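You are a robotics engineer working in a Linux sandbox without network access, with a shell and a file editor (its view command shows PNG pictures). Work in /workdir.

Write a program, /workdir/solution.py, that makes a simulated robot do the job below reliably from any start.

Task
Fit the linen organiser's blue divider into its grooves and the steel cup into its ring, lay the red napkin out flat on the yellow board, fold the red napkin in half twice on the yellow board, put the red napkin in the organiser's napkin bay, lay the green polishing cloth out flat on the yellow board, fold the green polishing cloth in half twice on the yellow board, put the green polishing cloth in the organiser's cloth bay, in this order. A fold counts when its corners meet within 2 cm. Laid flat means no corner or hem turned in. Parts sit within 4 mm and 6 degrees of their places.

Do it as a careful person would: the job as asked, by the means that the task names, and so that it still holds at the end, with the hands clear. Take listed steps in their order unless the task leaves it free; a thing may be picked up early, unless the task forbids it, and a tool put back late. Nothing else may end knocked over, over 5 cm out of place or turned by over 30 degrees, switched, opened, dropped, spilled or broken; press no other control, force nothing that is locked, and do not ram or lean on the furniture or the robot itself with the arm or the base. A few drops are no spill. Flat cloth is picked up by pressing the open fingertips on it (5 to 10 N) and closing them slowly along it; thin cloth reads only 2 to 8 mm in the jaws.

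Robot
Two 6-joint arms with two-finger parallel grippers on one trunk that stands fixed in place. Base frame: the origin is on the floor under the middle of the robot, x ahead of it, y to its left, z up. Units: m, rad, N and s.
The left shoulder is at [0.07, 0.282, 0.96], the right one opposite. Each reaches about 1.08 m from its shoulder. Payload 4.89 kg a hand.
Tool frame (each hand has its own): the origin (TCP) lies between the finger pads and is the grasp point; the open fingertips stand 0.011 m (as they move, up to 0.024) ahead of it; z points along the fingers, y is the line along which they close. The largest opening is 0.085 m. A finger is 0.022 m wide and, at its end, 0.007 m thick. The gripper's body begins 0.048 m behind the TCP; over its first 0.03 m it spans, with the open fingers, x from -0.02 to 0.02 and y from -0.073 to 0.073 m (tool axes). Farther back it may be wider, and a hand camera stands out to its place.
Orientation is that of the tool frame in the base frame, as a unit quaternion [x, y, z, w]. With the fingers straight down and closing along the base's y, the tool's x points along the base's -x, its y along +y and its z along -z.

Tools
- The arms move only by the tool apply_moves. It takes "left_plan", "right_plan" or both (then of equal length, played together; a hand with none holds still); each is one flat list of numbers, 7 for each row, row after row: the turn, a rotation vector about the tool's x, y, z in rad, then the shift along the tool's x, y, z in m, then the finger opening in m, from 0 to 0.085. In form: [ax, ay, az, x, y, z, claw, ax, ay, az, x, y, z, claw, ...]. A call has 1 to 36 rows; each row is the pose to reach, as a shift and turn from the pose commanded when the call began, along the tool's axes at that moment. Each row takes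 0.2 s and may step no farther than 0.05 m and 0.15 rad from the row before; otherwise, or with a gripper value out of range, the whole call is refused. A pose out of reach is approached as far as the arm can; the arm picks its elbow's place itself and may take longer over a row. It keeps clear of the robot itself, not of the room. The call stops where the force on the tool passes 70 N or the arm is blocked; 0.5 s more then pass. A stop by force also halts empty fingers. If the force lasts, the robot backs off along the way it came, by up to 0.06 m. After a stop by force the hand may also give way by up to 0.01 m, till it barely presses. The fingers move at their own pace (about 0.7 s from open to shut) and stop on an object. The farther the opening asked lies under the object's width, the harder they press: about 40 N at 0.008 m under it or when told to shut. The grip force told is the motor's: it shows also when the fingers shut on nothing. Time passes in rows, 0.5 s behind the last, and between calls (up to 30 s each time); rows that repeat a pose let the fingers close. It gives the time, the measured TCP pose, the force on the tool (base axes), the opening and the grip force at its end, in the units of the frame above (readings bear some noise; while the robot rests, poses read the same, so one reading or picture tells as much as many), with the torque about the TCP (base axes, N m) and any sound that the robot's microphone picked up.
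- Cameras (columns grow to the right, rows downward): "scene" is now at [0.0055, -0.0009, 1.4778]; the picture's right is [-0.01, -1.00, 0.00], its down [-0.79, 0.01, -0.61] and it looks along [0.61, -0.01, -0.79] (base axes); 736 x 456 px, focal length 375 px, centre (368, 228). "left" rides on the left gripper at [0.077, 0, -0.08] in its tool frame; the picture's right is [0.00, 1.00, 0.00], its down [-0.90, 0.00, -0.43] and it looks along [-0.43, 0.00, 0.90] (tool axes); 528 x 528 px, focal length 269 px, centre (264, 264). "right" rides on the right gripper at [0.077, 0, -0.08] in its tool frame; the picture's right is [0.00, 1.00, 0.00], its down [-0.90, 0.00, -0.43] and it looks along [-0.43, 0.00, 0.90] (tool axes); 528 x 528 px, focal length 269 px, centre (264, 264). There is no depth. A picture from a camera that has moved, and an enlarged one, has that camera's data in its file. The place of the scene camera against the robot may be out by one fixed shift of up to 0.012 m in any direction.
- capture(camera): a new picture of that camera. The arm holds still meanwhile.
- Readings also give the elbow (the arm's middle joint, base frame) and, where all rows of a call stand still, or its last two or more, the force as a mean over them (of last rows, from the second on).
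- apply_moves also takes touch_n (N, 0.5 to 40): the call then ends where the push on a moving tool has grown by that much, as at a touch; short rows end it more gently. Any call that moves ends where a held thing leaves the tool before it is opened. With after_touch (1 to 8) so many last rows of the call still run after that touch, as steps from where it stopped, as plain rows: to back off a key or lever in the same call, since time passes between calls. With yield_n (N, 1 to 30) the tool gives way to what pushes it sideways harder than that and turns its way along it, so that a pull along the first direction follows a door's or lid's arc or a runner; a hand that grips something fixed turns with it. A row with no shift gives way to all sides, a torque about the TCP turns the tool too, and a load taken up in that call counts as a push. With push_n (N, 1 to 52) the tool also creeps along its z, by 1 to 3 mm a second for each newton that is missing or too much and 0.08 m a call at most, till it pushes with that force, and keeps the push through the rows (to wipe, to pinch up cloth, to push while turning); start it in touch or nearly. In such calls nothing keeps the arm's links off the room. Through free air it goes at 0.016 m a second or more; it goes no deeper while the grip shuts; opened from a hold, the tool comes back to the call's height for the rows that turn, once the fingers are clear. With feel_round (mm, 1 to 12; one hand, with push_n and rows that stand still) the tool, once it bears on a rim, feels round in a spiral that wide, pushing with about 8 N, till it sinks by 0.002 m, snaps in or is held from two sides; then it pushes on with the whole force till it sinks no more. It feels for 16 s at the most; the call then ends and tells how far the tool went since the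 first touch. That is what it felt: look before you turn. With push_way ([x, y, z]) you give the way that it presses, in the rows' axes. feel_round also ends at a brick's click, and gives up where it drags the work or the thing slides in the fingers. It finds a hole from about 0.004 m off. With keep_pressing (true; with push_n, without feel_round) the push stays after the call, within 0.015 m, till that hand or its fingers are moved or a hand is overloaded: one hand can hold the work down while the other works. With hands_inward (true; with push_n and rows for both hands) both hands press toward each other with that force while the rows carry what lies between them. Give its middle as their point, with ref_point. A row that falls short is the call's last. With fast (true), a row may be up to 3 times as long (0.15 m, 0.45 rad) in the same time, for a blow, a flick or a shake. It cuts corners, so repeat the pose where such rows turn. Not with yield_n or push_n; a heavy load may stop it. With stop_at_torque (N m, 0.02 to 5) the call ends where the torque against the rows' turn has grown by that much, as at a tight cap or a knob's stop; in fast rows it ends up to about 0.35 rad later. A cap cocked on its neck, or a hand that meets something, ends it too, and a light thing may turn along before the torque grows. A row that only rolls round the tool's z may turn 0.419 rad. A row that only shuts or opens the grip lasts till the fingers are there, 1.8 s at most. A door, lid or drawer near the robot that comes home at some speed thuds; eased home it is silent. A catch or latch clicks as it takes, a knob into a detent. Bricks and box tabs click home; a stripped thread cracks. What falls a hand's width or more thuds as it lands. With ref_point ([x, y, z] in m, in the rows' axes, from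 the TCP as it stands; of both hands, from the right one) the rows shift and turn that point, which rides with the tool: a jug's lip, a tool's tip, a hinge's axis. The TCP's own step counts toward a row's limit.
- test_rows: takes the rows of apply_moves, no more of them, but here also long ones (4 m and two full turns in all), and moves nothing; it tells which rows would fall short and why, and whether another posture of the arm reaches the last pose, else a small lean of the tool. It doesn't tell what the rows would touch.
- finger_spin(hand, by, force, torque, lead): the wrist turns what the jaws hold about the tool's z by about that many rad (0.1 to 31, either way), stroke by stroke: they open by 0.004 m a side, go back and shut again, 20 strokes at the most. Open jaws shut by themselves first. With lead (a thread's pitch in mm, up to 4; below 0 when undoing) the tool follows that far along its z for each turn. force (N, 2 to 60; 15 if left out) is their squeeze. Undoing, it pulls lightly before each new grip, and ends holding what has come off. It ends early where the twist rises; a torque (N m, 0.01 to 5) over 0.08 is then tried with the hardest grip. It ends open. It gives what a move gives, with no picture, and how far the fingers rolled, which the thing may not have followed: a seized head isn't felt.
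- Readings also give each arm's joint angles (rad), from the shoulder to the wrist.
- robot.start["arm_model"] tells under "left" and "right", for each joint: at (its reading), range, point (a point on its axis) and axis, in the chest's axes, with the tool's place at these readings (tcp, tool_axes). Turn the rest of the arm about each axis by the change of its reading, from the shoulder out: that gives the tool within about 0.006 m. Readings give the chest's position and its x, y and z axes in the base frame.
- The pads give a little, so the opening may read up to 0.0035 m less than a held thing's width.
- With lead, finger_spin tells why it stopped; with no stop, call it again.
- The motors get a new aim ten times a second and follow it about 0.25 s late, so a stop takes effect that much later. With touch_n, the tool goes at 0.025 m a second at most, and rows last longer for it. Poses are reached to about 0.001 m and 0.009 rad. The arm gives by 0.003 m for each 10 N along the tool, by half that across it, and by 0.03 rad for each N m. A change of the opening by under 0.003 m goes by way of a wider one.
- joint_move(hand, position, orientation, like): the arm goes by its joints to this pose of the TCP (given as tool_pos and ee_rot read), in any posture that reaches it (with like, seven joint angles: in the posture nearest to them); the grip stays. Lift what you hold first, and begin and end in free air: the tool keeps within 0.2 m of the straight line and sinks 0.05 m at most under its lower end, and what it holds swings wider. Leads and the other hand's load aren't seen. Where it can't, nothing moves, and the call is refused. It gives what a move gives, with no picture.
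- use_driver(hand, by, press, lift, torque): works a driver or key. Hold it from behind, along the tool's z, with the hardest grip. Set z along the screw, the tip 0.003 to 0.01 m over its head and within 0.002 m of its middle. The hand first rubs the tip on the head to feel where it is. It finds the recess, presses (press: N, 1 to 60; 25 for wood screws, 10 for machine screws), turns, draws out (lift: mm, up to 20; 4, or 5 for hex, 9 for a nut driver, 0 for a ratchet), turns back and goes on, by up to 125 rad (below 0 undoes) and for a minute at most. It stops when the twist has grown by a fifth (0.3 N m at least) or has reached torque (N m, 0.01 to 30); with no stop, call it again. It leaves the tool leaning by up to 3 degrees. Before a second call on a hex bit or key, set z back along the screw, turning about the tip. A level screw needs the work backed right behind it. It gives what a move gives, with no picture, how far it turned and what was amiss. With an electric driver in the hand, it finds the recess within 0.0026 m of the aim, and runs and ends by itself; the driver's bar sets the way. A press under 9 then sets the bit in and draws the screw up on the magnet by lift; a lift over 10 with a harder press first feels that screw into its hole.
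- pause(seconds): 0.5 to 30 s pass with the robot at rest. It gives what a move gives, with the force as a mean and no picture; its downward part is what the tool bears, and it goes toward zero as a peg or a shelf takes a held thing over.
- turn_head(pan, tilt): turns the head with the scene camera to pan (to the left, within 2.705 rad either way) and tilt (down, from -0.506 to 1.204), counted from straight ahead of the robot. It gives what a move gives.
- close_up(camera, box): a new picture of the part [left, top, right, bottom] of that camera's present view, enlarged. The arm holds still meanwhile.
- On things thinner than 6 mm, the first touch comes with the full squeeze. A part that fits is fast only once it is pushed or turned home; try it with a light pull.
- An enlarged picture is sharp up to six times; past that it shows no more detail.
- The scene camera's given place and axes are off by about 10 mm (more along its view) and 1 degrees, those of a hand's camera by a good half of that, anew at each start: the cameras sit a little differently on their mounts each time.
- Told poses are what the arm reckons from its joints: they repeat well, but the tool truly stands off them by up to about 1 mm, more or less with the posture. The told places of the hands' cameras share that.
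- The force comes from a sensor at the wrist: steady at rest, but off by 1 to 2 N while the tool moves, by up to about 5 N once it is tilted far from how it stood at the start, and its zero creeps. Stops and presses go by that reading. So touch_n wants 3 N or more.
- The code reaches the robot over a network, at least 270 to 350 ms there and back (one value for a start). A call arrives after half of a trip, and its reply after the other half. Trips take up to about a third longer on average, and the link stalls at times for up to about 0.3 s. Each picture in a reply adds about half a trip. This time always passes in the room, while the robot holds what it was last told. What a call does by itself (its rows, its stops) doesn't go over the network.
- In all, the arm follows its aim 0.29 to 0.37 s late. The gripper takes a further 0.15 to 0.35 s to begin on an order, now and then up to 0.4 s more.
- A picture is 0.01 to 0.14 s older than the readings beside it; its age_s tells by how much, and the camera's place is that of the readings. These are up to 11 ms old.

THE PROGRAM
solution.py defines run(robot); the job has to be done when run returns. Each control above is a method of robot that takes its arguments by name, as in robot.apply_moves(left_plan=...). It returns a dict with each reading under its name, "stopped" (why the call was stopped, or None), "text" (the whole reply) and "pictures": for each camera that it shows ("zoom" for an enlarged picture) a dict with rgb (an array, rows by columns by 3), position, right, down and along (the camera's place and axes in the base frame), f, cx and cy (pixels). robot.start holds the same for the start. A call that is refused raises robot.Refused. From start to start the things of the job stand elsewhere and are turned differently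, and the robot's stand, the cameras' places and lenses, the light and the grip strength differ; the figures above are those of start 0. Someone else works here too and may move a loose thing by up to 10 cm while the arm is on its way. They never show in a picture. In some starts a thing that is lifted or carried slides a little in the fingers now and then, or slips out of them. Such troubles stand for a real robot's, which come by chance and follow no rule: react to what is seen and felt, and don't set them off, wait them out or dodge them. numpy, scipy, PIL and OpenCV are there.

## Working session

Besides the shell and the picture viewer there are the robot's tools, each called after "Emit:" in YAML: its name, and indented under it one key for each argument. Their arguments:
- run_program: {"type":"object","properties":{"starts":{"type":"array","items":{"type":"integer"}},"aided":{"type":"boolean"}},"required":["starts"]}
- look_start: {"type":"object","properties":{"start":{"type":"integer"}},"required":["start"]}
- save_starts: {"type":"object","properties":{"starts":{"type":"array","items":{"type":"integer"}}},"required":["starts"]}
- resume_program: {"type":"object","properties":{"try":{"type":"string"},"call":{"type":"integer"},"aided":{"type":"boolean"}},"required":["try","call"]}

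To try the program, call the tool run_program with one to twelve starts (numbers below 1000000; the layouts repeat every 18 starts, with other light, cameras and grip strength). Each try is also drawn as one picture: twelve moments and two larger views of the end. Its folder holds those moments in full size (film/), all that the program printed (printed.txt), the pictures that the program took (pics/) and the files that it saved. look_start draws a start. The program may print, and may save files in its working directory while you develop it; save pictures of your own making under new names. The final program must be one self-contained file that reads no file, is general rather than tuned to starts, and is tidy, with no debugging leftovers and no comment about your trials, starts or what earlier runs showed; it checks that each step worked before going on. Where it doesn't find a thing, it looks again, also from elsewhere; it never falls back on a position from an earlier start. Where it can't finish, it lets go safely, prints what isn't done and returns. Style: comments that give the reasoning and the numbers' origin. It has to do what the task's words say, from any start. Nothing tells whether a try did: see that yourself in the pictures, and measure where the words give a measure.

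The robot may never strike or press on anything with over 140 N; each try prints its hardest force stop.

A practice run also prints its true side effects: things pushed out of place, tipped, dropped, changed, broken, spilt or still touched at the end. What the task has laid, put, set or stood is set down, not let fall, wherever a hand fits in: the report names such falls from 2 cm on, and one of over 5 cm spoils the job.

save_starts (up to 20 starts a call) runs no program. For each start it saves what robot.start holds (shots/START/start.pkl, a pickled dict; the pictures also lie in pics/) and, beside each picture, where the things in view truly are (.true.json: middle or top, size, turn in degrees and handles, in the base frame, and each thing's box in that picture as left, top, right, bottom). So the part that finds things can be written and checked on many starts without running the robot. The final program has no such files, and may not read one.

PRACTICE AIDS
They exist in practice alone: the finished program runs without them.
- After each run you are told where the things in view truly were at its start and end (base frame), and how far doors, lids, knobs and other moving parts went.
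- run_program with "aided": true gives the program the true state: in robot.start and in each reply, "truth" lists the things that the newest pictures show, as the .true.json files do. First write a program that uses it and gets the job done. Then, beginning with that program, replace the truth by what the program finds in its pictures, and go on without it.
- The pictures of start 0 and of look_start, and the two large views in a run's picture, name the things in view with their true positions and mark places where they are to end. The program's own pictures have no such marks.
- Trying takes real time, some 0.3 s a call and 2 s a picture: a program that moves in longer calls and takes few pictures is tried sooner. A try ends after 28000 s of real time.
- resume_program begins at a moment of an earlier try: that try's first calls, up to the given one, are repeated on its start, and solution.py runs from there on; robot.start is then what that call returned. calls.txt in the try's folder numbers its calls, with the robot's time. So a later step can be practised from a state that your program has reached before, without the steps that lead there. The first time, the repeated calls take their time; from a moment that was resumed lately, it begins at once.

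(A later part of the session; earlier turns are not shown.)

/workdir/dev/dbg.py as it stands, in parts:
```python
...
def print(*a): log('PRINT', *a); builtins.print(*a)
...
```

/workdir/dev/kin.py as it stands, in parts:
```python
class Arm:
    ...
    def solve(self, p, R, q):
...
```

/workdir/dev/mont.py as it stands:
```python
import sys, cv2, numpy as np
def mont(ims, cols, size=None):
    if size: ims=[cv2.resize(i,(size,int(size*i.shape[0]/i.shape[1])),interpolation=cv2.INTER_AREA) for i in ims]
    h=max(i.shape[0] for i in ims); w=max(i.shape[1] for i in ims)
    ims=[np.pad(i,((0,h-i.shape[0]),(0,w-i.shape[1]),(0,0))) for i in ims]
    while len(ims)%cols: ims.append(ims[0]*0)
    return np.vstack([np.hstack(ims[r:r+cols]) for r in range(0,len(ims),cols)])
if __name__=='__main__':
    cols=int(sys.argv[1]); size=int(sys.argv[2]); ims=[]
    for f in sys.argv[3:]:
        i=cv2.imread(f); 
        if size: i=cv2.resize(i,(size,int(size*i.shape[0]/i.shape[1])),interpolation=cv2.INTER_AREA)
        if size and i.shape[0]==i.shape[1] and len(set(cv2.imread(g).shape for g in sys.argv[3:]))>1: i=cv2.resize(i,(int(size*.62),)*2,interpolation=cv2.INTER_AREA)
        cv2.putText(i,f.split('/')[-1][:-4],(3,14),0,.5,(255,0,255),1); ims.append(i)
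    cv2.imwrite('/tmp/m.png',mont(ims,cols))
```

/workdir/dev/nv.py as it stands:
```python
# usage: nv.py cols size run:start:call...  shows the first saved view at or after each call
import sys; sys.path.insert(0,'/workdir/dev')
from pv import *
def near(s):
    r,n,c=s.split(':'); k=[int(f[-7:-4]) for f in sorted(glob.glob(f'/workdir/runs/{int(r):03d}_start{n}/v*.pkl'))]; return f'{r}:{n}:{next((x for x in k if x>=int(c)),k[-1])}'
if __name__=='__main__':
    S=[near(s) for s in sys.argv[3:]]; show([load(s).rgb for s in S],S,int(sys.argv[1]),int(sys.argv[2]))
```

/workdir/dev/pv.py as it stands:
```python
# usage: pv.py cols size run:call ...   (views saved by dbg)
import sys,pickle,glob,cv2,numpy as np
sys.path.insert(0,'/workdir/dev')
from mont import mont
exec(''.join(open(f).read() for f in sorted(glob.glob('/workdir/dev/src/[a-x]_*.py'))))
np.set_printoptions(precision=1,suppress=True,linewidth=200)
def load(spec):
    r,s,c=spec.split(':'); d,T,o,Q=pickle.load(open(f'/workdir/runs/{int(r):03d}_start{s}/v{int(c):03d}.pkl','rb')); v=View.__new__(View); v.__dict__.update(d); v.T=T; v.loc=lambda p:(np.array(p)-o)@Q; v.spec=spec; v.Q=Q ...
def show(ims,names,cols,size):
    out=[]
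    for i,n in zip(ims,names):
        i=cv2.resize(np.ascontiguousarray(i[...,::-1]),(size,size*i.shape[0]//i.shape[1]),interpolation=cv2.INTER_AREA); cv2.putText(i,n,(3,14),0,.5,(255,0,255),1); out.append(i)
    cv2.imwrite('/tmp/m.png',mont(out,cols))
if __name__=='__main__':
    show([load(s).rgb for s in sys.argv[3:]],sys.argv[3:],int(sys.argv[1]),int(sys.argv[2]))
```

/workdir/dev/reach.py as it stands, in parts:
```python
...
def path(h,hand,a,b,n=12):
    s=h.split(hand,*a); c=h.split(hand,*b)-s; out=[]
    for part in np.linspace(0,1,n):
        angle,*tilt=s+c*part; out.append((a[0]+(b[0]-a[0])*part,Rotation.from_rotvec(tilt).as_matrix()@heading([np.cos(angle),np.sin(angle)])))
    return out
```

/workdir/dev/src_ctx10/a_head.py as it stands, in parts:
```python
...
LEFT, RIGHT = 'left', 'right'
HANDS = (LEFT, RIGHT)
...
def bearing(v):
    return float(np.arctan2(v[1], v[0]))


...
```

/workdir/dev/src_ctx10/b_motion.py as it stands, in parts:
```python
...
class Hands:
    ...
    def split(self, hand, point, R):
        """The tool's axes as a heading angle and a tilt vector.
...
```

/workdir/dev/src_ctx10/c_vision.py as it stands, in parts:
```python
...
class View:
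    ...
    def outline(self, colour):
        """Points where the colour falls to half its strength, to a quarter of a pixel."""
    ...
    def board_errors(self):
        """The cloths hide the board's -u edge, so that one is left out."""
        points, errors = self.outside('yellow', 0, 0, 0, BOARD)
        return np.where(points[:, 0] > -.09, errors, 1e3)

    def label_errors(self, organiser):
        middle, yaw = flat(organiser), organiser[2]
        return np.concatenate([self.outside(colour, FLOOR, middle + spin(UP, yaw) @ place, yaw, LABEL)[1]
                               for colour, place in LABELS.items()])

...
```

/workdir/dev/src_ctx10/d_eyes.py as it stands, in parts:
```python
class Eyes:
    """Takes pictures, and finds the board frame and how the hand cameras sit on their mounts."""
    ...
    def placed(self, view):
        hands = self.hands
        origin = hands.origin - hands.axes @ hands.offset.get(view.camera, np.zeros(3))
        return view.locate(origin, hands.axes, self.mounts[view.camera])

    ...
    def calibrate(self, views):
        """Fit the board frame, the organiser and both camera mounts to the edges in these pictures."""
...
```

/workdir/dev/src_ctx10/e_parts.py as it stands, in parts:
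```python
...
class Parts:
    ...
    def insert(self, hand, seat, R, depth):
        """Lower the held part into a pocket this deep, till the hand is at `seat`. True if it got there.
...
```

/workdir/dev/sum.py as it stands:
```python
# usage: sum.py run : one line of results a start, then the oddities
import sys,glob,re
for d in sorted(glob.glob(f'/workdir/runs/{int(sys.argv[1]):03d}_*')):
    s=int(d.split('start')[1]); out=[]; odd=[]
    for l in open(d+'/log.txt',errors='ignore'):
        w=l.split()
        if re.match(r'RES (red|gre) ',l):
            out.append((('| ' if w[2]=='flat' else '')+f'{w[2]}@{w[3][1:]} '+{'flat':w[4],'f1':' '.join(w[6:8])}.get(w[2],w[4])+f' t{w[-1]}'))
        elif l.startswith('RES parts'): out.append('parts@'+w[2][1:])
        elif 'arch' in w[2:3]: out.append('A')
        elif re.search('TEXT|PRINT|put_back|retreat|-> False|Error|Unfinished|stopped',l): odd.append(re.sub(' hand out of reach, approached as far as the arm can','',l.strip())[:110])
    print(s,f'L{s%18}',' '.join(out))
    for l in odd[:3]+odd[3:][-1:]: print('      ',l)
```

Emit:
run_program:
  starts: [196,179,188,195,193,176]
  aided: true

```text
start 196: the program ran to its end; ended at 235 s after 96 calls; force stops 0; side effects: none; picture: runs/072_start196/film.png
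truly, at the start (base frame, m): divider middle [0.761, 0.025, 0.773], turned -43.0 degrees; straw cup middle [0.657, 0.113, 0.775], turned 131.0 degrees; red napkin middle [0.361, 0.035, 0.739], its own corners [[0.179, 0.032, 0.733], [0.358, -0.141, 0.731], [0.534, 0.035, 0.741], [0.358, 0.208, 0.73]], 100% lying open; yellow board top [0.615, -0.116, 0.744], turned -45.0 degrees; organiser's napkin bay top [0.764, -0.335, 0.745], turned -45.0 degrees; green polishing cloth middle [0.511, 0.171, 0.741], its own corners [[0.32, 0.162, 0.739], [0.511, -0.013, 0.747], [0.692, 0.177, 0.741], [0.503, 0.351, 0.73]], 100% lying open; organiser's cloth bay top [0.887, -0.212, 0.745], turned -45.0 degrees; linen organiser middle [0.804, -0.253, 0.757], turned -45.0 degrees; divider rest middle [0.761, 0.025, 0.75], turned -43.0 degrees
truly, at the end (base frame, m): divider middle [0.761, 0.025, 0.773], turned -43.0 degrees; straw cup middle [0.657, 0.113, 0.775], turned 131.0 degrees; red napkin middle [0.563, -0.071, 0.749], its own corners [[0.557, 0.013, 0.746], [0.563, 0.014, 0.746], [0.562, 0.01, 0.75], [0.557, 0.008, 0.745]], 28% lying open; yellow board top [0.615, -0.116, 0.744], turned -45.0 degrees; organiser's napkin bay top [0.764, -0.335, 0.745], turned -45.0 degrees; green polishing cloth middle [0.511, 0.171, 0.741], its own corners [[0.32, 0.161, 0.736], [0.512, -0.013, 0.747], [0.692, 0.177, 0.741], [0.502, 0.351, 0.731]], 100% lying open; organiser's cloth bay top [0.887, -0.212, 0.745], turned -45.0 degrees; divider rest middle [0.761, 0.025, 0.75], turned -43.0 degrees; linen organiser middle [0.804, -0.253, 0.757], turned -45.0 degrees; valve spring middle [0.898, 0.064, 0.763], turned 135.0 degrees

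start 179: the program ran to its end; ended at 229 s after 90 calls; force stops 0; side effects: none; picture: runs/072_start179/film.png
truly, at the start (base frame, m): divider middle [0.798, 0.194, 0.773], turned -47.0 degrees; straw cup middle [0.711, 0.286, 0.775], turned 142.0 degrees; red napkin middle [0.392, 0.211, 0.739], its own corners [[0.22, 0.205, 0.712], [0.387, 0.042, 0.718], [0.565, 0.206, 0.741], [0.395, 0.385, 0.732]], 100% lying open; yellow board top [0.651, 0.061, 0.744], turned -45.0 degrees; organiser's napkin bay top [0.799, -0.158, 0.745], turned -45.0 degrees; green polishing cloth middle [0.551, 0.351, 0.741], its own corners [[0.361, 0.326, 0.742], [0.567, 0.167, 0.747], [0.73, 0.373, 0.741], [0.532, 0.524, 0.717]], 100% lying open; organiser's cloth bay top [0.922, -0.035, 0.745], turned -45.0 degrees; divider rest middle [0.798, 0.194, 0.75], turned -47.0 degrees; linen organiser middle [0.84, -0.076, 0.757], turned -45.0 degrees; measure leaflet middle [0.885, 0.6, 0.873], turned 45.0 degrees; valve spring middle [0.933, 0.24, 0.763], turned 135.0 degrees
truly, at the end (base frame, m): divider middle [0.798, 0.194, 0.773], turned -47.0 degrees; straw cup middle [0.711, 0.286, 0.775], turned 142.0 degrees; red napkin middle [0.596, 0.106, 0.749], its own corners [[0.593, 0.189, 0.746], [0.592, 0.193, 0.748], [0.593, 0.189, 0.75], [0.593, 0.183, 0.745]], 29% lying open; yellow board top [0.651, 0.061, 0.744], turned -45.0 degrees; organiser's napkin bay top [0.799, -0.158, 0.745], turned -45.0 degrees; green polishing cloth middle [0.551, 0.351, 0.741], its own corners [[0.361, 0.326, 0.741], [0.567, 0.167, 0.748], [0.73, 0.373, 0.741], [0.532, 0.524, 0.718]], 100% lying open; organiser's cloth bay top [0.922, -0.035, 0.745], turned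 -45.0 degrees; divider rest middle [0.798, 0.194, 0.75], turned -47.0 degrees; linen organiser middle [0.84, -0.076, 0.757], turned -45.0 degrees; valve spring middle [0.933, 0.24, 0.763], turned 135.0 degrees

start 188: the program ran to its end; ended at 228 s after 90 calls; force stops 0; side effects: none; picture: runs/072_start188/film.png
truly, at the start (base frame, m): divider middle [0.911, 0.092, 0.773], turned -51.0 degrees; straw cup middle [0.788, 0.189, 0.775], turned 136.0 degrees; red napkin middle [0.517, 0.116, 0.74], its own corners [[0.341, 0.119, 0.717], [0.5, -0.06, 0.739], [0.69, 0.106, 0.741], [0.527, 0.288, 0.729]], 100% lying open; yellow board top [0.757, -0.045, 0.744], turned -45.0 degrees; organiser's napkin bay top [0.905, -0.264, 0.745], turned -45.0 degrees; green polishing cloth middle [0.656, 0.266, 0.739], its own corners [[0.473, 0.259, 0.716], [0.647, 0.082, 0.742], [0.837, 0.263, 0.741], [0.666, 0.436, 0.71]], 100% lying open; organiser's cloth bay top [1.028, -0.141, 0.745], turned -45.0 degrees
truly, at the end (base frame, m): divider middle [0.911, 0.092, 0.773], turned -51.0 degrees; straw cup middle [0.788, 0.189, 0.775], turned 136.0 degrees; red napkin middle [0.705, -0.001, 0.75], its own corners [[0.702, 0.08, 0.746], [0.706, 0.083, 0.746], [0.704, 0.083, 0.75], [0.701, 0.078, 0.745]], 28% lying open; yellow board top [0.757, -0.045, 0.744], turned -45.0 degrees; organiser's napkin bay top [0.905, -0.264, 0.745], turned -45.0 degrees; green polishing cloth middle [0.657, 0.266, 0.738], its own corners [[0.479, 0.253, 0.709], [0.647, 0.082, 0.741], [0.837, 0.263, 0.741], [0.666, 0.436, 0.71]], 100% lying open; organiser's cloth bay top [1.028, -0.141, 0.745], turned -45.0 degrees; divider rest middle [0.911, 0.092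, 0.75], turned -51.0 degrees; linen organiser middle [0.946, -0.182, 0.757], turned -45.0 degrees; valve spring middle [1.039, 0.134, 0.763], turned 135.0 degrees

start 195: the program ran to its end; ended at 222 s after 90 calls; force stops 0; side effects: none; picture: runs/072_start195/film.png
truly, at the start (base frame, m): divider middle [0.795, 0.131, 0.773], turned -45.0 degrees; straw cup middle [0.694, 0.227, 0.775], turned 135.0 degrees; red napkin middle [0.384, 0.131, 0.737], its own corners [[0.214, 0.138, 0.705], [0.395, -0.032, 0.708], [0.556, 0.133, 0.741], [0.382, 0.298, 0.719]], 96% lying open; yellow board top [0.651, -0.01, 0.744], turned -45.0 degrees; organiser's napkin bay top [0.799, -0.229, 0.745], turned -45.0 degrees; green polishing cloth middle [0.533, 0.282, 0.739], its own corners [[0.35, 0.28, 0.715], [0.519, 0.098, 0.742], [0.713, 0.275, 0.741], [0.541, 0.46, 0.722]], 100% lying open; organiser's cloth bay top [0.922, -0.106, 0.745], turned -45.0 degrees; linen organiser middle [0.84, -0.147, 0.757], turned -45.0 degrees; divider rest middle [0.795, 0.131, 0.75], turned -45.0 degrees
truly, at the end (base frame, m): divider middle [0.795, 0.131, 0.773], turned -45.0 degrees; straw cup middle [0.694, 0.227, 0.775], turned 135.0 degrees; red napkin middle [0.596, 0.035, 0.749], its own corners [[0.592, 0.12, 0.746], [0.589, 0.12, 0.747], [0.589, 0.114, 0.751], [0.598, 0.113, 0.745]], 28% lying open; yellow board top [0.651, -0.01, 0.744], turned -45.0 degrees; organiser's napkin bay top [0.799, -0.229, 0.745], turned -45.0 degrees; green polishing cloth middle [0.533, 0.282, 0.739], its own corners [[0.355, 0.274, 0.708], [0.519, 0.098, 0.741], [0.713, 0.275, 0.741], [0.541, 0.46, 0.722]], 100% lying open; organiser's cloth bay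 top [0.922, -0.106, 0.745], turned -45.0 degrees; divider rest middle [0.795, 0.131, 0.75], turned -45.0 degrees; linen organiser middle [0.84, -0.147, 0.757], turned -45.0 degrees; valve spring middle [0.933, 0.17, 0.763], turned 135.0 degrees

start 193: the program ran to its end; ended at 219 s after 84 calls; force stops 0; side effects: none; picture: runs/072_start193/film.png
truly, at the start (base frame, m): divider middle [0.826, 0.169, 0.773], turned -39.0 degrees; straw cup middle [0.732, 0.253, 0.775], turned 137.0 degrees; red napkin middle [0.433, 0.167, 0.739], its own corners [[0.251, 0.179, 0.734], [0.425, 0.002, 0.71], [0.605, 0.154, 0.746], [0.443, 0.341, 0.738]], 100% lying open; yellow board top [0.686, 0.025, 0.744], turned -45.0 degrees; organiser's napkin bay top [0.834, -0.194, 0.745], turned -45.0 degrees; green polishing cloth middle [0.593, 0.34, 0.739], its own corners [[0.408, 0.34, 0.721], [0.581, 0.156, 0.742], [0.774, 0.335, 0.741], [0.595, 0.504, 0.705]], 100% lying open; organiser's cloth bay top [0.957, -0.071, 0.745], turned -45.0 degrees; linen organiser middle [0.875, -0.111, 0.757], turned -45.0 degrees
truly, at the end (base frame, m): divider middle [0.826, 0.169, 0.773], turned -39.0 degrees; straw cup middle [0.732, 0.253, 0.775], turned 137.0 degrees; red napkin middle [0.634, 0.073, 0.75], its own corners [[0.631, 0.155, 0.745], [0.631, 0.154, 0.747], [0.631, 0.154, 0.751], [0.628, 0.153, 0.745]], 28% lying open; yellow board top [0.686, 0.025, 0.744], turned -45.0 degrees; organiser's napkin bay top [0.834, -0.194, 0.745], turned -45.0 degrees; green polishing cloth middle [0.593, 0.34, 0.739], its own corners [[0.413, 0.334, 0.711], [0.581, 0.156, 0.741], [0.774, 0.335, 0.741], [0.596, 0.504, 0.705]], 100% lying open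; organiser's cloth bay top [0.957, -0.071, 0.745], turned -45.0 degrees; divider rest middle [0.826, 0.169, 0.75], turned -39.0 degrees; linen organiser middle [0.875, -0.111, 0.757], turned -45.0 degrees; valve spring middle [0.969, 0.205, 0.763], turned 135.0 degrees

start 176: the program ran to its end; ended at 118 s after 51 calls; force stops 0; side effects: none; picture: runs/072_start176/film.png
truly, at the start (base frame, m): divider middle [0.866, 0.052, 0.773], turned -47.0 degrees; straw cup middle [0.788, 0.214, 0.775], turned -17.0 degrees; red napkin middle [0.467, 0.05, 0.738], its own corners [[0.296, 0.069, 0.71], [0.47, -0.106, 0.698], [0.638, 0.038, 0.747], [0.473, 0.224, 0.74]], 98% lying open; yellow board top [0.721, -0.081, 0.744], turned -45.0 degrees; organiser's napkin bay top [0.87, -0.3, 0.745], turned -45.0 degrees; green polishing cloth middle [0.609, 0.184, 0.741], its own corners [[0.419, 0.199, 0.738], [0.585, 0.0, 0.746], [0.789, 0.166, 0.741], [0.623, 0.366, 0.741]], 100% lying open; organiser's cloth bay top [0.993, -0.177, 0.745], turned -45.0 degrees
truly, at the end (base frame, m): divider middle [0.866, 0.052, 0.773], turned -47.0 degrees; straw cup middle [0.788, 0.214, 0.775], turned -17.0 degrees; red napkin middle [0.716, -0.087, 0.745], its own corners [[0.537, -0.097, 0.745], [0.728, -0.256, 0.745], [0.889, -0.069, 0.745], [0.69, 0.072, 0.745]], 95% lying open; yellow board top [0.721, -0.081, 0.744], turned -45.0 degrees; organiser's napkin bay top [0.87, -0.3, 0.745], turned -45.0 degrees; green polishing cloth middle [0.636, 0.072, 0.744], its own corners [[0.449, 0.039, 0.741], [0.685, -0.058, 0.757], [0.812, 0.089, 0.741], [0.608, 0.25, 0.741]], 96% lying open; organiser's cloth bay top [0.993, -0.177, 0.745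], turned -45.0 degrees; divider rest middle [0.866, 0.052, 0.75], turned -47.0 degrees; linen organiser middle [0.91, -0.217, 0.757], turned -45.0 degrees; valve spring middle [1.004, 0.099, 0.763], turned 135.0 degrees
```

```bash
cd /workdir; python3 dev/sum.py 72; for s in 196 176; do echo == $s; head -24 runs/072_start$s/log.txt | cut -c1-150; done; python3 dev/nv.py 4 400 72:196:9 72:196:18 72:196:27 72:196:33 72:176:9 72:176:18 72:176:27 72:176:33
```

```text
176 L14 | flat@51 228 t17
       raise Unfinished(f'the {colour} cloth would not lie flat on the board')
       <run_path>.Unfinished: the red cloth would not lie flat on the board
179 L17 | flat@39 239 t11 f1@71 -1,-4 -3,-4 t14 f2@90 10 t26
188 L8 | flat@39 238 t12 f1@71 -1,0 -4,-1 t15 f2@90 8 t32
193 L13 | flat@39 245 t6 f1@65 -3,3 -4,-3 t16 f2@84 7 t35
195 L15 | flat@39 238 t13 f1@71 2,-9 -1,-4 t16 f2@90 12 t23
196 L16 | flat@39 237 t12 f1@77 -1,-1 -4,-4 t14 f2@96 9 t25
== 196
     seen -404,-197 -169,-187 -162,0 -401,-10
  c9 slide -413,-197,-57 -164,-189,-57 -163,16,-3 -410,15,-13 top 1
     seen -401,-182 -163,-175 -165,0 -402,-12
  c14 sweep -410,-193,-57 -161,-187,-59 -153,-37,0 -395,16,-4 top 13 l 1.9
  c17 sweep -302,-185,-69 -53,-188,-59 -62,13,1 -300,5,-3 top 12
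  46 c18 hop [-180.0,-25.0,0.0] 0.01165 1 -> True
     seen -300,-179 -55,-171 -59,5 -300,-1
  c25 slide -114,-188,-72 135,-180,-67 133,3,2 -115,1,1 top 5
     seen -111,-184 133,-179 132,6 -116,1
  c31 slide -117,-163,-1 130,-169,-3 143,70,2 -104,89,1 top 12
     seen -118,-162 128,-169 145,69 -104,90
  c37 slide -108,-133,1 139,-126,1 140,111,2 -107,119,1 top 12
     seen -111,-133 139,-129 142,110 -109,120
RES red flat c39 237 348 top 12
  c43 slide -106,-201,-15 142,-179,-3 121,66,2 -124,47,1 top 6
     seen -104,-198 141,-179 119,69 -126,47
  c49 slide -112,-197,-19 137,-195,-12 134,50,2 -113,47,1 top 6
     seen -108,-194 133,-192 133,51 -116,46
  c55 slide -112,-197,-19 137,-195,-12 134,50,2 -113,47,1 top 6
     seen -110,-193 132,-193 136,50 -114,49
  c62 scoop -109,-201,15 137,-195,-12 134,51,2 -114,47,1 top 15 l 1.9
  c67 scoop -110,-188,27 133,-199,12 133,46,2 -115,42,1 top 27 l 1.5 r 1.9
     seen -116,-58 19,-70 14,11 -111,22
     seen -10,-68 133,-63 139,23 -21,20
== 176
     seen -403,-178 -157,-179 -140,19 -388,-13
  c9 slide -406,-181,-70 -160,-185,-81 -145,-8,4 -391,6,-4 top 4
     seen -401,-178 -152,-179 -141,-8 -387,-13
  c14 sweep -404,-179,-84 -155,-178,-100 -153,-62,2 -378,-10,-3 top 9 l 2.0
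  c17 sweep -234,-187,-131 4,-178,-80 -38,-12,0 -279,-64,-3 top 7
  47 c18 hop [-170.0,-25.0,0.0] -0.06662 1 -> True
     seen -257,-181 -11,-157 -36,-31 -269,-101
  c25 slide -104,-187,-119 143,-182,-97 128,-26,1 -120,-46,1 top 4
     seen -108,-183 139,-179 129,-24 -115,-79
  c31 slide -114,-176,-3 133,-176,-3 140,73,1 -109,71,1 top 4
     seen -113,-175 130,-177 142,73 -38,76
  c37 slide -113,-148,1 135,-123,1 114,125,1 -130,86,1 top 14
     seen -111,-149 137,-123 113,126 -49,102
  c43 slide -118,-143,1 129,-120,1 112,126,1 -130,86,1 top 17
     seen -118,-145 131,-121 111,127 -48,103
  c49 slide -119,-141,1 128,-119,1 110,127,1 -130,86,1 top 17
     seen -120,-143 130,-119 111,128 -49,103
RES red flat c51 228 330 top 17
RES ^^^^^^^^^^
  File "solution.py", line 1060, in lay_out
    raise Unfinished(f'the {colour} cloth would not lie flat on the board')
<run_path>.Unfinished: the red cloth would not lie flat on the board
```

View /tmp/m.png

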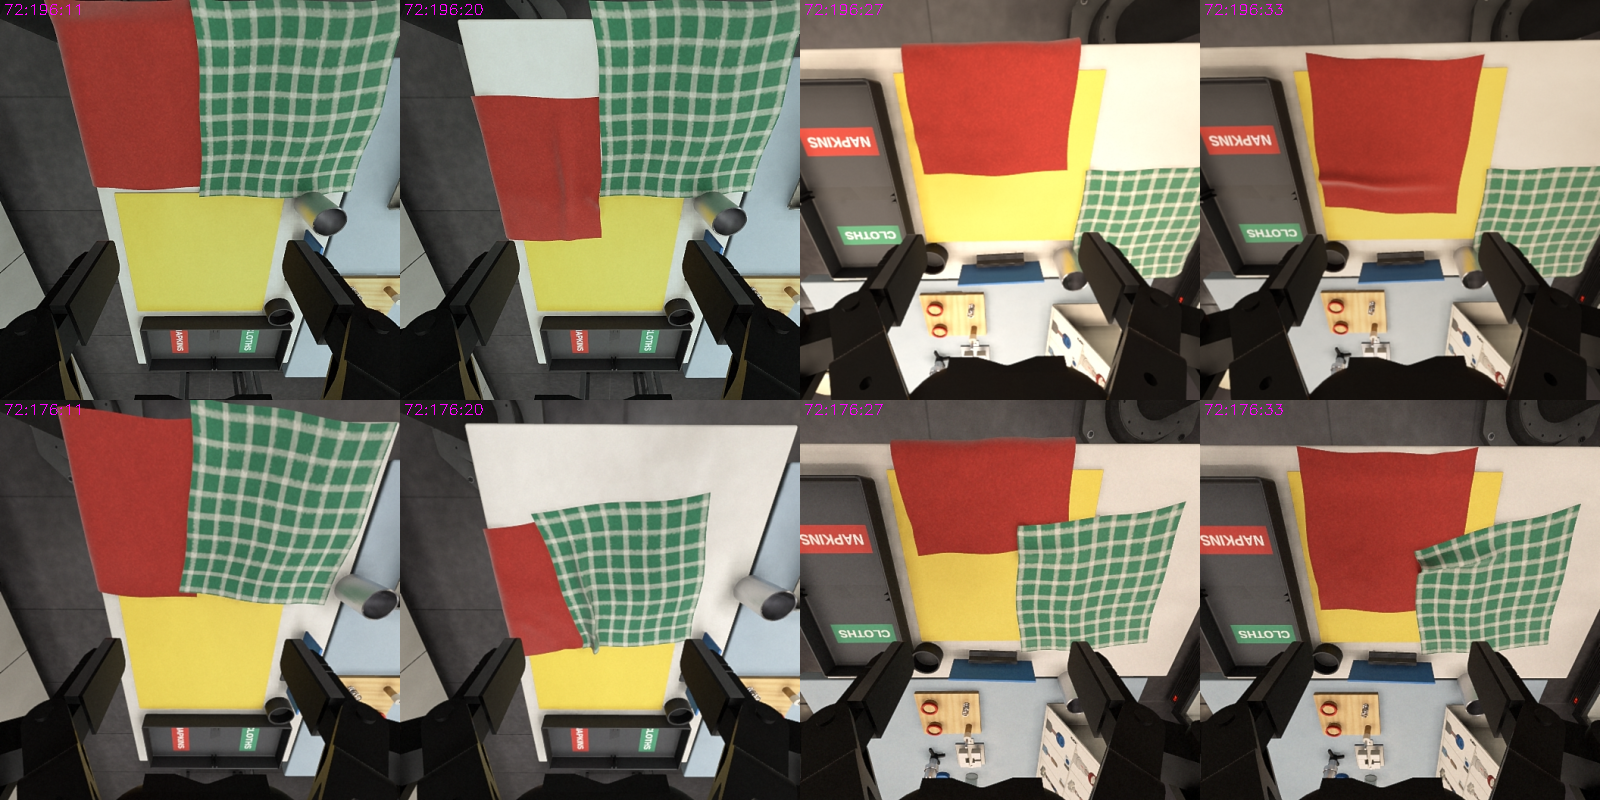

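```bash
cd /workdir; head -30 runs/067_start184/log.txt | cut -c1-200; ls runs/067_start184 | head -70 | tr '\n' ' '; sed -n 60,100p runs/067_start184/calls.txt | cut -c1-170
```

```text
RES edge -0.1764 [-9.0,-0.2,0.0]
 128 c53 insert right [260.3,36.9,29.2] 0.03 -> False
 139 c58 put_back right [2.9,200.6,30.2] 0.06 -> None
 194 c81 insert right [260.7,36.9,29.3] 0.03 -> True
 199 c85 divider_seated right -> True
     TRUE divider [260.2,37.5,28.7] yaw -0.1 tilt 0
 216 c92 free_cup [-129.0,193.0,0.0] -> None
 233 c98 free_cup [-128.0,193.0,0.0] -> None
 250 c104 free_cup [-128.0,193.0,0.0] -> None
 267 c110 free_cup [-128.0,193.0,0.0] -> None
 283 c116 free_cup [-129.0,193.0,0.0] -> None
 300 c122 free_cup [-129.0,193.0,0.0] -> None
 317 c128 free_cup [-128.0,193.0,0.0] -> None
 334 c134 free_cup [-128.0,193.0,0.0] -> None
PRINT Stopped: the cup would not go into its ring. Not done: fit the cup, lay out the red cloth, fold the red cloth, fold again the red cloth, put away the red cloth, lay out the green cloth, fold the
calls.txt film film.png log.txt pics printed.txt solution.py v001.pkl v008.pkl v010.pkl v012.pkl v014.pkl v016.pkl v018.pkl v021.pkl v023.pkl v025.pkl v028.pkl v030.pkl v032.pkl v039.pkl v042.pkl v048.pkl v060.pkl v062.pkl v064.pkl v067.pkl v070.pkl v076.pkl v085.pkl v088.pkl v090.pkl v092.pkl v094.pkl v096.pkl v098.pkl v100.pkl v102.pkl v104.pkl v106.pkl v108.pkl v110.pkl v112.pkl v114.pkl v116.pkl v118.pkl v120.pkl v122.pkl v124.pkl v126.pkl v128.pkl v130.pkl v132.pkl v134.pkl 60 143.6 s capture
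61 147.9 s apply_moves
62 148.3 s capture
63 155.0 s apply_moves
64 155.3 s capture
65 159.6 s apply_moves
66 163.1 s apply_moves
67 163.4 s capture
68 167.1 s apply_moves
69 171.2 s apply_moves
70 171.6 s capture
71 173.1 s apply_moves
72 175.8 s apply_moves
73 177.8 s apply_moves
74 179.3 s apply_moves
75 183.2 s apply_moves
76 183.5 s capture
77 185.5 s apply_moves
78 187.2 s apply_moves
79 189.6 s apply_moves
80 192.3 s apply_moves
81 194.4 s apply_moves
82 195.6 s apply_moves
83 197.6 s apply_moves
84 199.3 s apply_moves
85 199.6 s capture
86 203.8 s apply_moves
87 206.7 s apply_moves
88 207.1 s capture
89 209.2 s apply_moves
90 209.5 s capture
91 216.4 s apply_moves
92 216.8 s capture
93 223.5 s apply_moves
94 223.8 s capture
95 225.9 s apply_moves
96 226.3 s capture
97 233.2 s apply_moves
98 233.5 s capture
99 240.2 s apply_moves
100 240.6 s capture
```

```bash
cd /workdir; cat dev/pv.py; grep -h "RES edge" runs/06[2-7]_*/log.txt | sort | uniq -c | sort -k5 | awk '{print $4,$5}' | tr '\n' ';'; python3 dev/nv.py 6 270 67:184:8 67:184:10 67:184:12 67:184:14 67:184:16 67:184:18 67:184:21 67:184:23 67:184:25 67:184:28 67:184:30 67:184:32 67:184:88 67:184:90 67:184:92
```

```text
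# usage: pv.py cols size run:call ...   (views saved by dbg)
import sys,pickle,glob,cv2,numpy as np
sys.path.insert(0,'/workdir/dev')
from mont import mont
exec(''.join(open(f).read() for f in sorted(glob.glob('/workdir/dev/src/[a-x]_*.py'))))
np.set_printoptions(precision=1,suppress=True,linewidth=200)
def load(spec):
    r,s,c=spec.split(':'); d,T,o,Q=pickle.load(open(f'/workdir/runs/{int(r):03d}_start{s}/v{int(c):03d}.pkl','rb')); v=View.__new__(View); v.__dict__.update(d); v.T=T; v.loc=lambda p:(np.array(p)-o)@Q; v.spec=spec; v.Q=Q; return v
def show(ims,names,cols,size):
    out=[]
    for i,n in zip(ims,names):
        i=cv2.resize(np.ascontiguousarray(i[...,::-1]),(size,size*i.shape[0]//i.shape[1]),interpolation=cv2.INTER_AREA); cv2.putText(i,n,(3,14),0,.5,(255,0,255),1); out.append(i)
    cv2.imwrite('/tmp/m.png',mont(out,cols))
if __name__=='__main__':
    show([load(s).rgb for s in sys.argv[3:]],sys.argv[3:],int(sys.argv[1]),int(sys.argv[2]))
-0.1768 [-0.3,0.8,0.0];-0.1773 [-0.3,1.1,0.0];-0.1769 [-0.6,1.7,0.0];-0.1759 [-0.8,-1.2,0.0];-0.1764 [-0.9,-0.6,0.0];-0.1764 [-1.2,-0.6,0.0];-0.1754 [-1.3,-1.9,0.0];-0.1765 [-1.5,-1.0,0.0];-0.1766 [-2.5,0.2,0.0];-0.1764 [-9.0,-0.2,0.0];-0.1759 [0.0,-1.5,0.0];-0.1776 [0.3,1.4,0.0];-0.176 [0.4,-1.9,0.0];-0.1764 [0.4,0.1,0.0];-0.177 [0.5,1.0,0.0];-0.1771 [1.1,1.0,0.0];-0.1773 [1.2,0.8,0.0];-0.1763 [1.5,-1.5,0.0];-0.1768 [1.6,-1.1,0.0];-0.1766 [2.0,-0.3,0.0];-0.1759 [2.0,-1.5,0.0];-0.1764 [2.2,-0.1,0.0];-0.1767 [2.3,-0.4,0.0];-0.1771 [2.4,0.5,0.0];
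```

View /tmp/m.png

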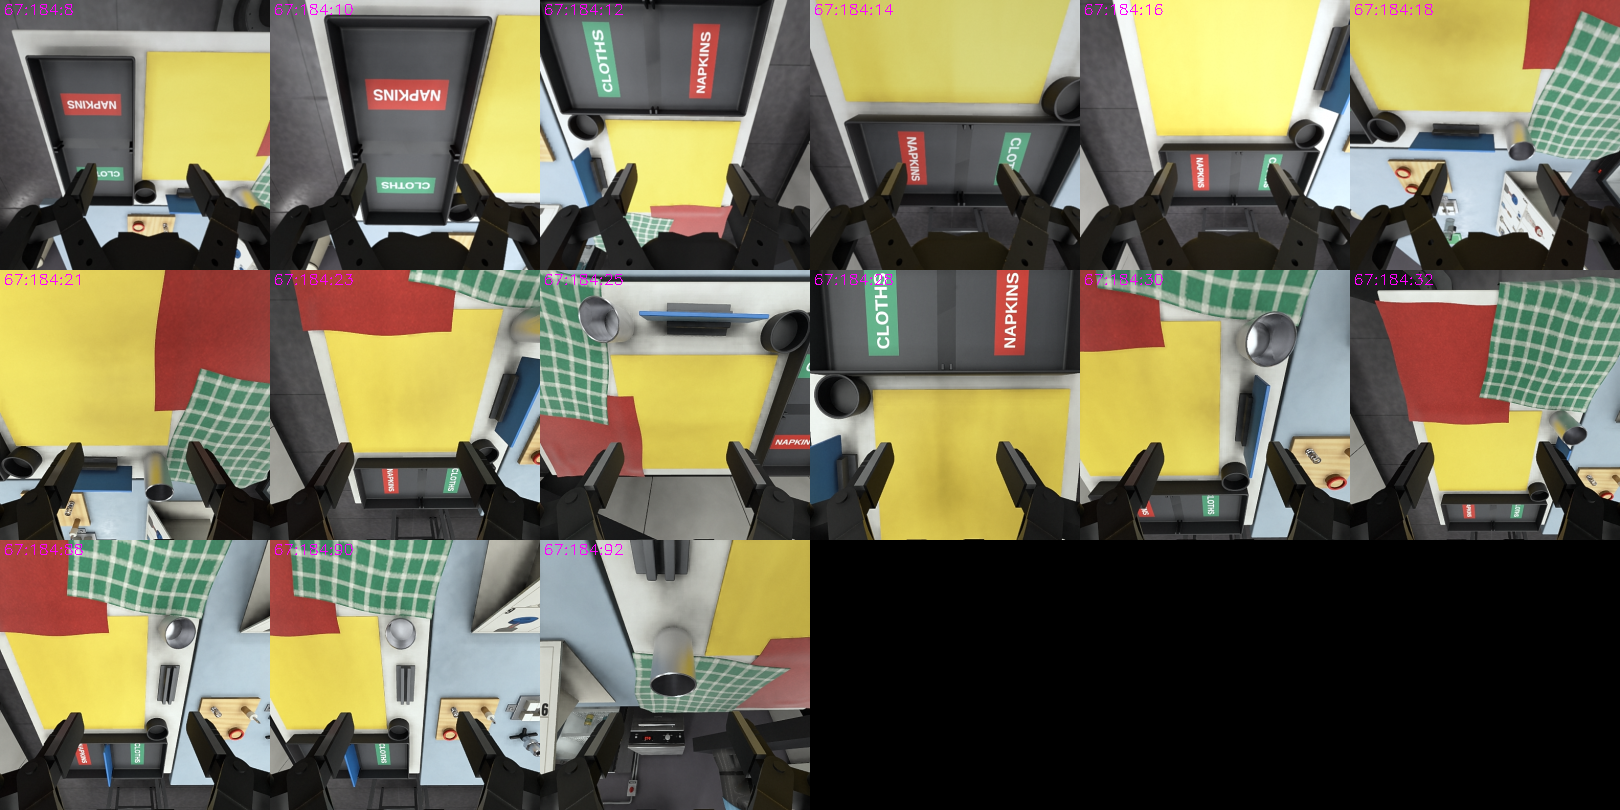

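```bash
cd /workdir; cat dev/tv4.py | head -50
```

```text
import sys,json,pickle; sys.argv=['x']
from pv import *
class Rb: pass
def hands_of(s):
    r=Rb(); r.start=pickle.load(open(f'/workdir/shots/{s}/start.pkl','rb')); h=Hands(r); T={}
    for f in glob.glob(f'/workdir/shots/{s}/**/*.true.json',recursive=True):
        j=json.load(open(f)); j=j if isinstance(j,list) else j.get('things',j)
        for t in j: T[t['name']]=t
    h.origin=np.array(T['yellow board']['top']); h.axes=spin(UP,-np.pi/4); return h,T
if __name__=='__main__':
  P=lambda *a:np.array(a)
  tests={'f1R':(RIGHT,P(.115,.05,.125),heading(-U)),'f1Rdown':(RIGHT,P(.115,-.11,.015),spin(U,.6)@heading(-U)),'f1Rret':(RIGHT,P(.115,-.17,.07),spin(U,.6)@heading(-U)),
  'f1L':(LEFT,P(-.115,-.17,.07),spin(U,.6)@heading(U)),'f1L0':(LEFT,P(-.115,.05,.125),heading(U)),
  'f2L':(LEFT,P(.05,-.016,.105),heading(-V,.22)),'f2Lp':(LEFT,P(0.008,-.016,-.012),heading(-V,.22)),'f2Lh':(LEFT,P(0.008,.045,.07),heading(-V,.22)),'f2R':(RIGHT,P(.05,-.1,.105),heading(V,.22)),'f2Lr':(LEFT,P(-.17,-.016,.07),spin(-V,.6)@heading(-V,.22)),'f2Rr':(RIGHT,P(-.17,-.1,.07),spin(-V,.6)@heading(V,.22)),
  'cL+v':(LEFT,P(0,.11,-.01),heading(V)),'cL-u':(LEFT,P(-.11,0,-.01),heading(U)),'cR':(RIGHT,P(.12,0,-.01),heading(U)),'gL':(LEFT,P(-.29,-.11,-.01),heading(-V)),'gL2':(LEFT,P(-.29,.06,-.01),heading(-V)),
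  'parkL':(LEFT,*Hands.PARKS[LEFT]),'seeR':(RIGHT,P(0,0,.236),heading(V)),'pick':(RIGHT,P(-.06,-.06,0),heading(-V)),'pickl':(RIGHT,P(-.06,-.06,0),heading(-V,-.45))}
  for s in range(18):
    h,T=hands_of(s); bad=[k for k,t in tests.items() if not h.reaches(*t)]
    leans=[next((l for l in (0,-.1,-.2,-.3,-.4,-.5,-.6) if all(h.reaches(RIGHT,P(.26,v,z),heading(-V,l)) for z in (-.008,.135))),None) for v in (-.05,.124)]
    print(s,h.origin[:2]*1000,bad,leans)
```

```bash
cd /workdir; cat > dev/tcal.py <<'E'
# replay the calibration of saved surveys
import sys; sys.path.insert(0,'/workdir/dev')
from pv import *
import os
from multiprocessing import Pool
class H: pass
def job(d):
    fs=sorted(glob.glob(d+'/v*.pkl'))
    r,s=os.path.basename(d).split('_start')
    vs=[load(f'{r}:{s}:{f[-7:-4]}') for f in fs[:16]]
    vs=[v for v in vs if v.camera!='scene'][:12]
    if len(vs)<12 or [v.camera for v in vs]!=[RIGHT]*6+[LEFT]*6: return
    _,T,o,Q=pickle.load(open(d+'/v%03d.pkl'%int(vs[-1].spec.split(':')[2]),'rb'))
    h=H(); h.origin,h.axes=o,Q; h.offset={k:np.zeros(3) for k in HANDS}
    e=Eyes(h); ok=e.calibrate(vs)
    b=np.array(T['yellow board']['top']) if 'yellow board' in T else o
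    per=[]
    for v in vs:
        er=np.r_[e.placed(v).board_errors(),v.label_errors(e.organiser)]; er=np.abs(er)
        per.append('%d/%d'%((er<1).sum(),(er<12).sum()))
    return f'{r}:{s} {ok} first {((o-b)@h.axes*1000)[:2]} frame {((h.origin-b)@h.axes*1000)[:2]} yaw {(bearing(h.axes[:,0])+np.pi/4)*1000:.1f} off {h.offset[LEFT][:2]*1000} L {e.mounts[LEFT]*1000} '+(' '.join(per) if V_ else '')
V_='-v' in sys.argv
if __name__=='__main__':
    ds=[d for a in sys.argv[1:] if a!='-v' for d in sorted(glob.glob('/workdir/runs/'+a))]
    for x in Pool(8).map(job,ds):
        if x: print(x)
E
nproc; python3 dev/tcal.py -v '067_start18*'
```

```text
2
067:180 True first [-19.4 -39.1] frame [0.5 0.3] yaw 0.8 off [ 2.2 -0.1] L [ -1.5   0.5   6.4  -4.7 -10.4   3.9] 262/286 289/333 341/377 307/323 268/288 77/87 55/60 193/259 180/198 353/404 166/226 120/168
067:182 True first [-13.9 -13.9] frame [0.8 0.1] yaw -0.3 off [ 1.6 -1.1] L [ 3.3 -1.5 12.   0.2 -1.7  1.6] 276/288 311/332 312/349 303/310 279/308 72/72 55/75 208/297 181/224 383/438 148/211 137/191
067:184 True first [ -6.2 -11.2] frame [-0.6 -0.3] yaw 1.1 off [-9.  -0.2] L [-0.6  0.6  4.9 -1.7  0.6  7.2] 261/270 281/305 316/353 314/352 273/330 85/95 2/78 179/282 5/275 209/503 148/186 126/206
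067:185 True first [-23.5 -18.8] frame [-0.1 -0.6] yaw 0.6 off [-0.8 -1.2] L [-3.4 -2.8  7.5  1.2  3.4 -5.9] 270/282 313/350 338/398 312/330 266/287 69/80 56/81 189/272 176/223 362/428 143/196 120/192
067:187 True first [-22.6  10.2] frame [-0.6  0.7] yaw -0.8 off [-0.6  1.7] L [-1.6  1.4  5.4 -6.8  6.6 -3.4] 312/334 295/342 312/364 281/311 288/303 66/77 61/65 195/241 172/195 330/364 130/171 116/154
067:188 True first [-31.6  -6.4] frame [-0.3 -0.6] yaw 0.7 off [-2.5  0.2] L [ 3.5 -1.   0.9  8.9  6.8  2.8] 284/304 288/318 319/365 324/356 284/327 71/83 52/74 171/272 166/214 369/401 135/189 116/196
```

```bash
cd /workdir; cat > /tmp/t.py <<'E'
import sys; sys.path.insert(0,'/workdir/dev')
import tcal, pv
from pv import *
def fit(residuals, guess, spread, gates):
    guess, spread = np.array(guess, float), np.array(spread, float)
    x = guess.copy()
    for gate in gates:
        r = residuals(x)
        slopes = np.column_stack([(residuals(x + step * 1e-3) - r) * 1e3 for step in np.diag(spread)])
        weights = np.clip(1 - (r / gate) ** 2, 0, 1) ** 2 / gate ** 2
        x = x - spread * np.linalg.solve(slopes.T @ (slopes * weights[:, None]) + np.eye(len(x)), slopes.T @ (weights * r) + (x - guess) / spread)
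        print(gate, x[:3]*1000, x[6:12]*1000, x[12:18]*1000, x[18:20], x[20:]*1000, (np.abs(slopes*(weights[:,None]>0))).max().round())
    return x
pv.fit=fit
print(tcal.job('/workdir/runs/067_start184'))
E
python3 /tmp/t.py
```

```text
60 [-0.  12.3 -5.5] [] [] [] [] 983195.0
60 [12.5 14.3  5. ] [] [] [] [] 39.0
50 [15.7 14.6 12.7] [] [] [] [] 39.0
40 [16.1 14.7 16.2] [] [] [] [] 39.0
30 [15.8 14.6 18.7] [] [] [] [] 39.0
30 [15.5 14.5 19.9] [] [] [] [] 39.0
25 [15.4 14.2 21.5] [] [] [] [] 39.0
25 [15.3 14.1 22.3] [] [] [] [] 39.0
25 [11.7 11.8 21.5] [ 0.2  0.6  4.   7.  -0.3  3.3] [-6.  -1.1 -8.3  5.6 -2.2 -0.5] [ 0.1 -0.1] [-3.6 -0.2] 39.0
25 [10.6 10.8 19.3] [ 0.1  0.3  5.4  8.4 -0.7  2.9] [-7.7 -2.1 -9.8  5.2 -3.5  0.2] [ 0.1 -0.1] [-4.7 -0.8] 999566.0
20 [ 9.8 10.4 16.3] [ 0.3  1.1  4.8 10.7 -1.4  4.6] [ -7.9  -1.9 -10.4   5.9  -3.   -0. ] [ 0.2 -0.2] [-5.9 -0.9] 40.0
20 [ 9.6 10.5 13.7] [ 0.2  1.6  4.7 11.4 -1.3  5.4] [ -7.9  -1.6 -10.5   5.9  -2.9  -0.3] [ 0.2 -0.2] [-6.3 -0.8] 39.0
15 [ 8.4 10.5  9.2] [ 0.2  2.5  3.8 12.7 -1.3  7.2] [ -7.8  -1.4 -11.3   5.5  -1.7  -1.5] [ 0.2 -0.2] [-7.5 -0.6] 39.0
12 [ 7.2 10.7  3.7] [ 0.1  3.1  3.1 12.9 -1.  10. ] [ -7.3  -1.7 -12.3   2.5  -1.1  -2.7] [ 0.2 -0.2] [-8.  -0.3] 39.0
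8 [ 6.3 10.8 -2.3] [-0.1  3.   2.6  9.8  0.1 12.7] [ -7.   -2.3 -13.4  -0.1  -0.3  -3.9] [ 0.3 -0.2] [-7.9  0. ] 39.0
5 [ 5.8 10.9 -3.7] [-0.2  3.4  3.1  7.9  0.4 10.8] [ -7.   -2.8 -13.8  -1.9   0.7  -4.4] [ 0.3 -0.2] [-7.3  0.2] 39.0
10 [ 5.9 10.9 -2.2] [-0.2  1.9  3.1  4.   0.5  9.7] [ -7.2  -3.2 -13.6  -2.3   1.3  -4.2] [ 0.3 -0.3] [-8.3  0.3] 39.0
8 [ 5.9 10.7 -1.9] [-0.2  1.6  3.2  2.7  0.4  8.7] [ -7.3  -3.1 -13.6  -2.1   1.7  -4.9] [ 0.3 -0.3] [-8.4  0.4] 39.0
5 [ 5.8 10.8 -3.4] [-0.6  1.5  4.   0.9  1.4  8.6] [ -7.3  -3.1 -13.6  -2.    1.8  -4.9] [ 0.2 -0.3] [-8.3  0.1] 39.0
3 [ 5.7 10.9 -4.3] [-0.8  0.9  4.3 -0.8  2.2  8.8] [ -7.2  -3.1 -13.7  -1.9   1.7  -4.6] [ 0.1 -0.2] [-8.6 -0. ] 39.0
2 [ 5.7 10.9 -4.1] [-0.7  0.6  4.6 -1.6  1.7  8.2] [ -7.2  -3.1 -13.7  -2.    1.7  -4.7] [ 0.  -0.2] [-8.8 -0.1] 39.0
2 [ 5.6 10.9 -4. ] [-0.7  0.5  4.7 -1.9  1.3  7.7] [ -7.2  -3.1 -13.8  -2.    1.7  -4.8] [-0.1 -0.2] [-9.  -0.2] 39.0
1.5 [ 5.6 10.9 -4. ] [-0.6  0.5  4.8 -1.8  1.   7.4] [ -7.2  -3.1 -13.8  -2.1   1.6  -4.9] [-0.1 -0.2] [-9.  -0.2] 39.0
1.5 [ 5.6 10.9 -4. ] [-0.6  0.6  4.9 -1.7  0.6  7.2] [ -7.2  -3.1 -13.8  -2.1   1.5  -4.9] [-0.1 -0.2] [-9.  -0.2] 39.0
067:184 True first [ -6.2 -11.2] frame [-0.6 -0.3] yaw 1.1 off [-9.  -0.2] L [-0.6  0.6  4.9 -1.7  0.6  7.2] 
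```

```bash
cd /workdir; python3 - <<'E'
p='dev/src/a_head.py'; s=open(p).read()
old=s[s.index("def fit("):]
new='''def fit(residuals, guess, spread, gates):
    """Gauss-Newton fit that trusts `guess` within `spread`. Residuals that are nan or over a gate are ignored."""
    guess, spread = np.array(guess, float), np.array(spread, float)
    x = guess.copy()
    for gate in gates:
        r = residuals(x)
        slopes = np.nan_to_num(np.column_stack([(residuals(x + step * 1e-3) - r) * 1e3 for step in np.diag(spread)]))
        r = np.nan_to_num(r, nan=gate)
        weights = np.clip(1 - (r / gate) ** 2, 0, 1) ** 2 / gate ** 2
        x = x - spread * np.linalg.solve(slopes.T @ (slopes * weights[:, None]) + np.eye(len(x)),
                                         slopes.T @ (weights * r) + (x - guess) / spread)
    return x


'''
open(p,'w').write(s.replace(old,new))
p='dev/src/c_vision.py'; s=open(p).read()
s=s.replace("errors, 1e3)","errors, np.nan)"); open(p,'w').write(s)
E
cat > /tmp/t2.py <<'E'
import sys; sys.path.insert(0,'/workdir/dev')
import tcal, pv
from pv import *
_c=Eyes.calibrate
def cal(self,vs):
    r=_c(self,vs); ims=[]
    for v in vs:
        self.placed(v); im=v.rgb.copy(); e=v.board_errors()
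        for p,x in zip(v.outline('yellow'),e): cv2.circle(im,tuple(int(q) for q in p),2,(0,0,255) if abs(x)<1 else (255,0,255) if abs(x)<25 else (0,0,0),-1)
        ims.append(im)
    show(ims,[v.spec for v in vs],4,400); return r
Eyes.calibrate=cal
print(tcal.job('/workdir/runs/067_start184'))
E
python3 /tmp/t2.py
```

```text
067:184 True first [ -6.2 -11.2] frame [-0.6 -0.3] yaw 1.1 off [-9.  -0.2] L [-0.5  0.6  4.9 -1.7  0.6  7.2] 
```

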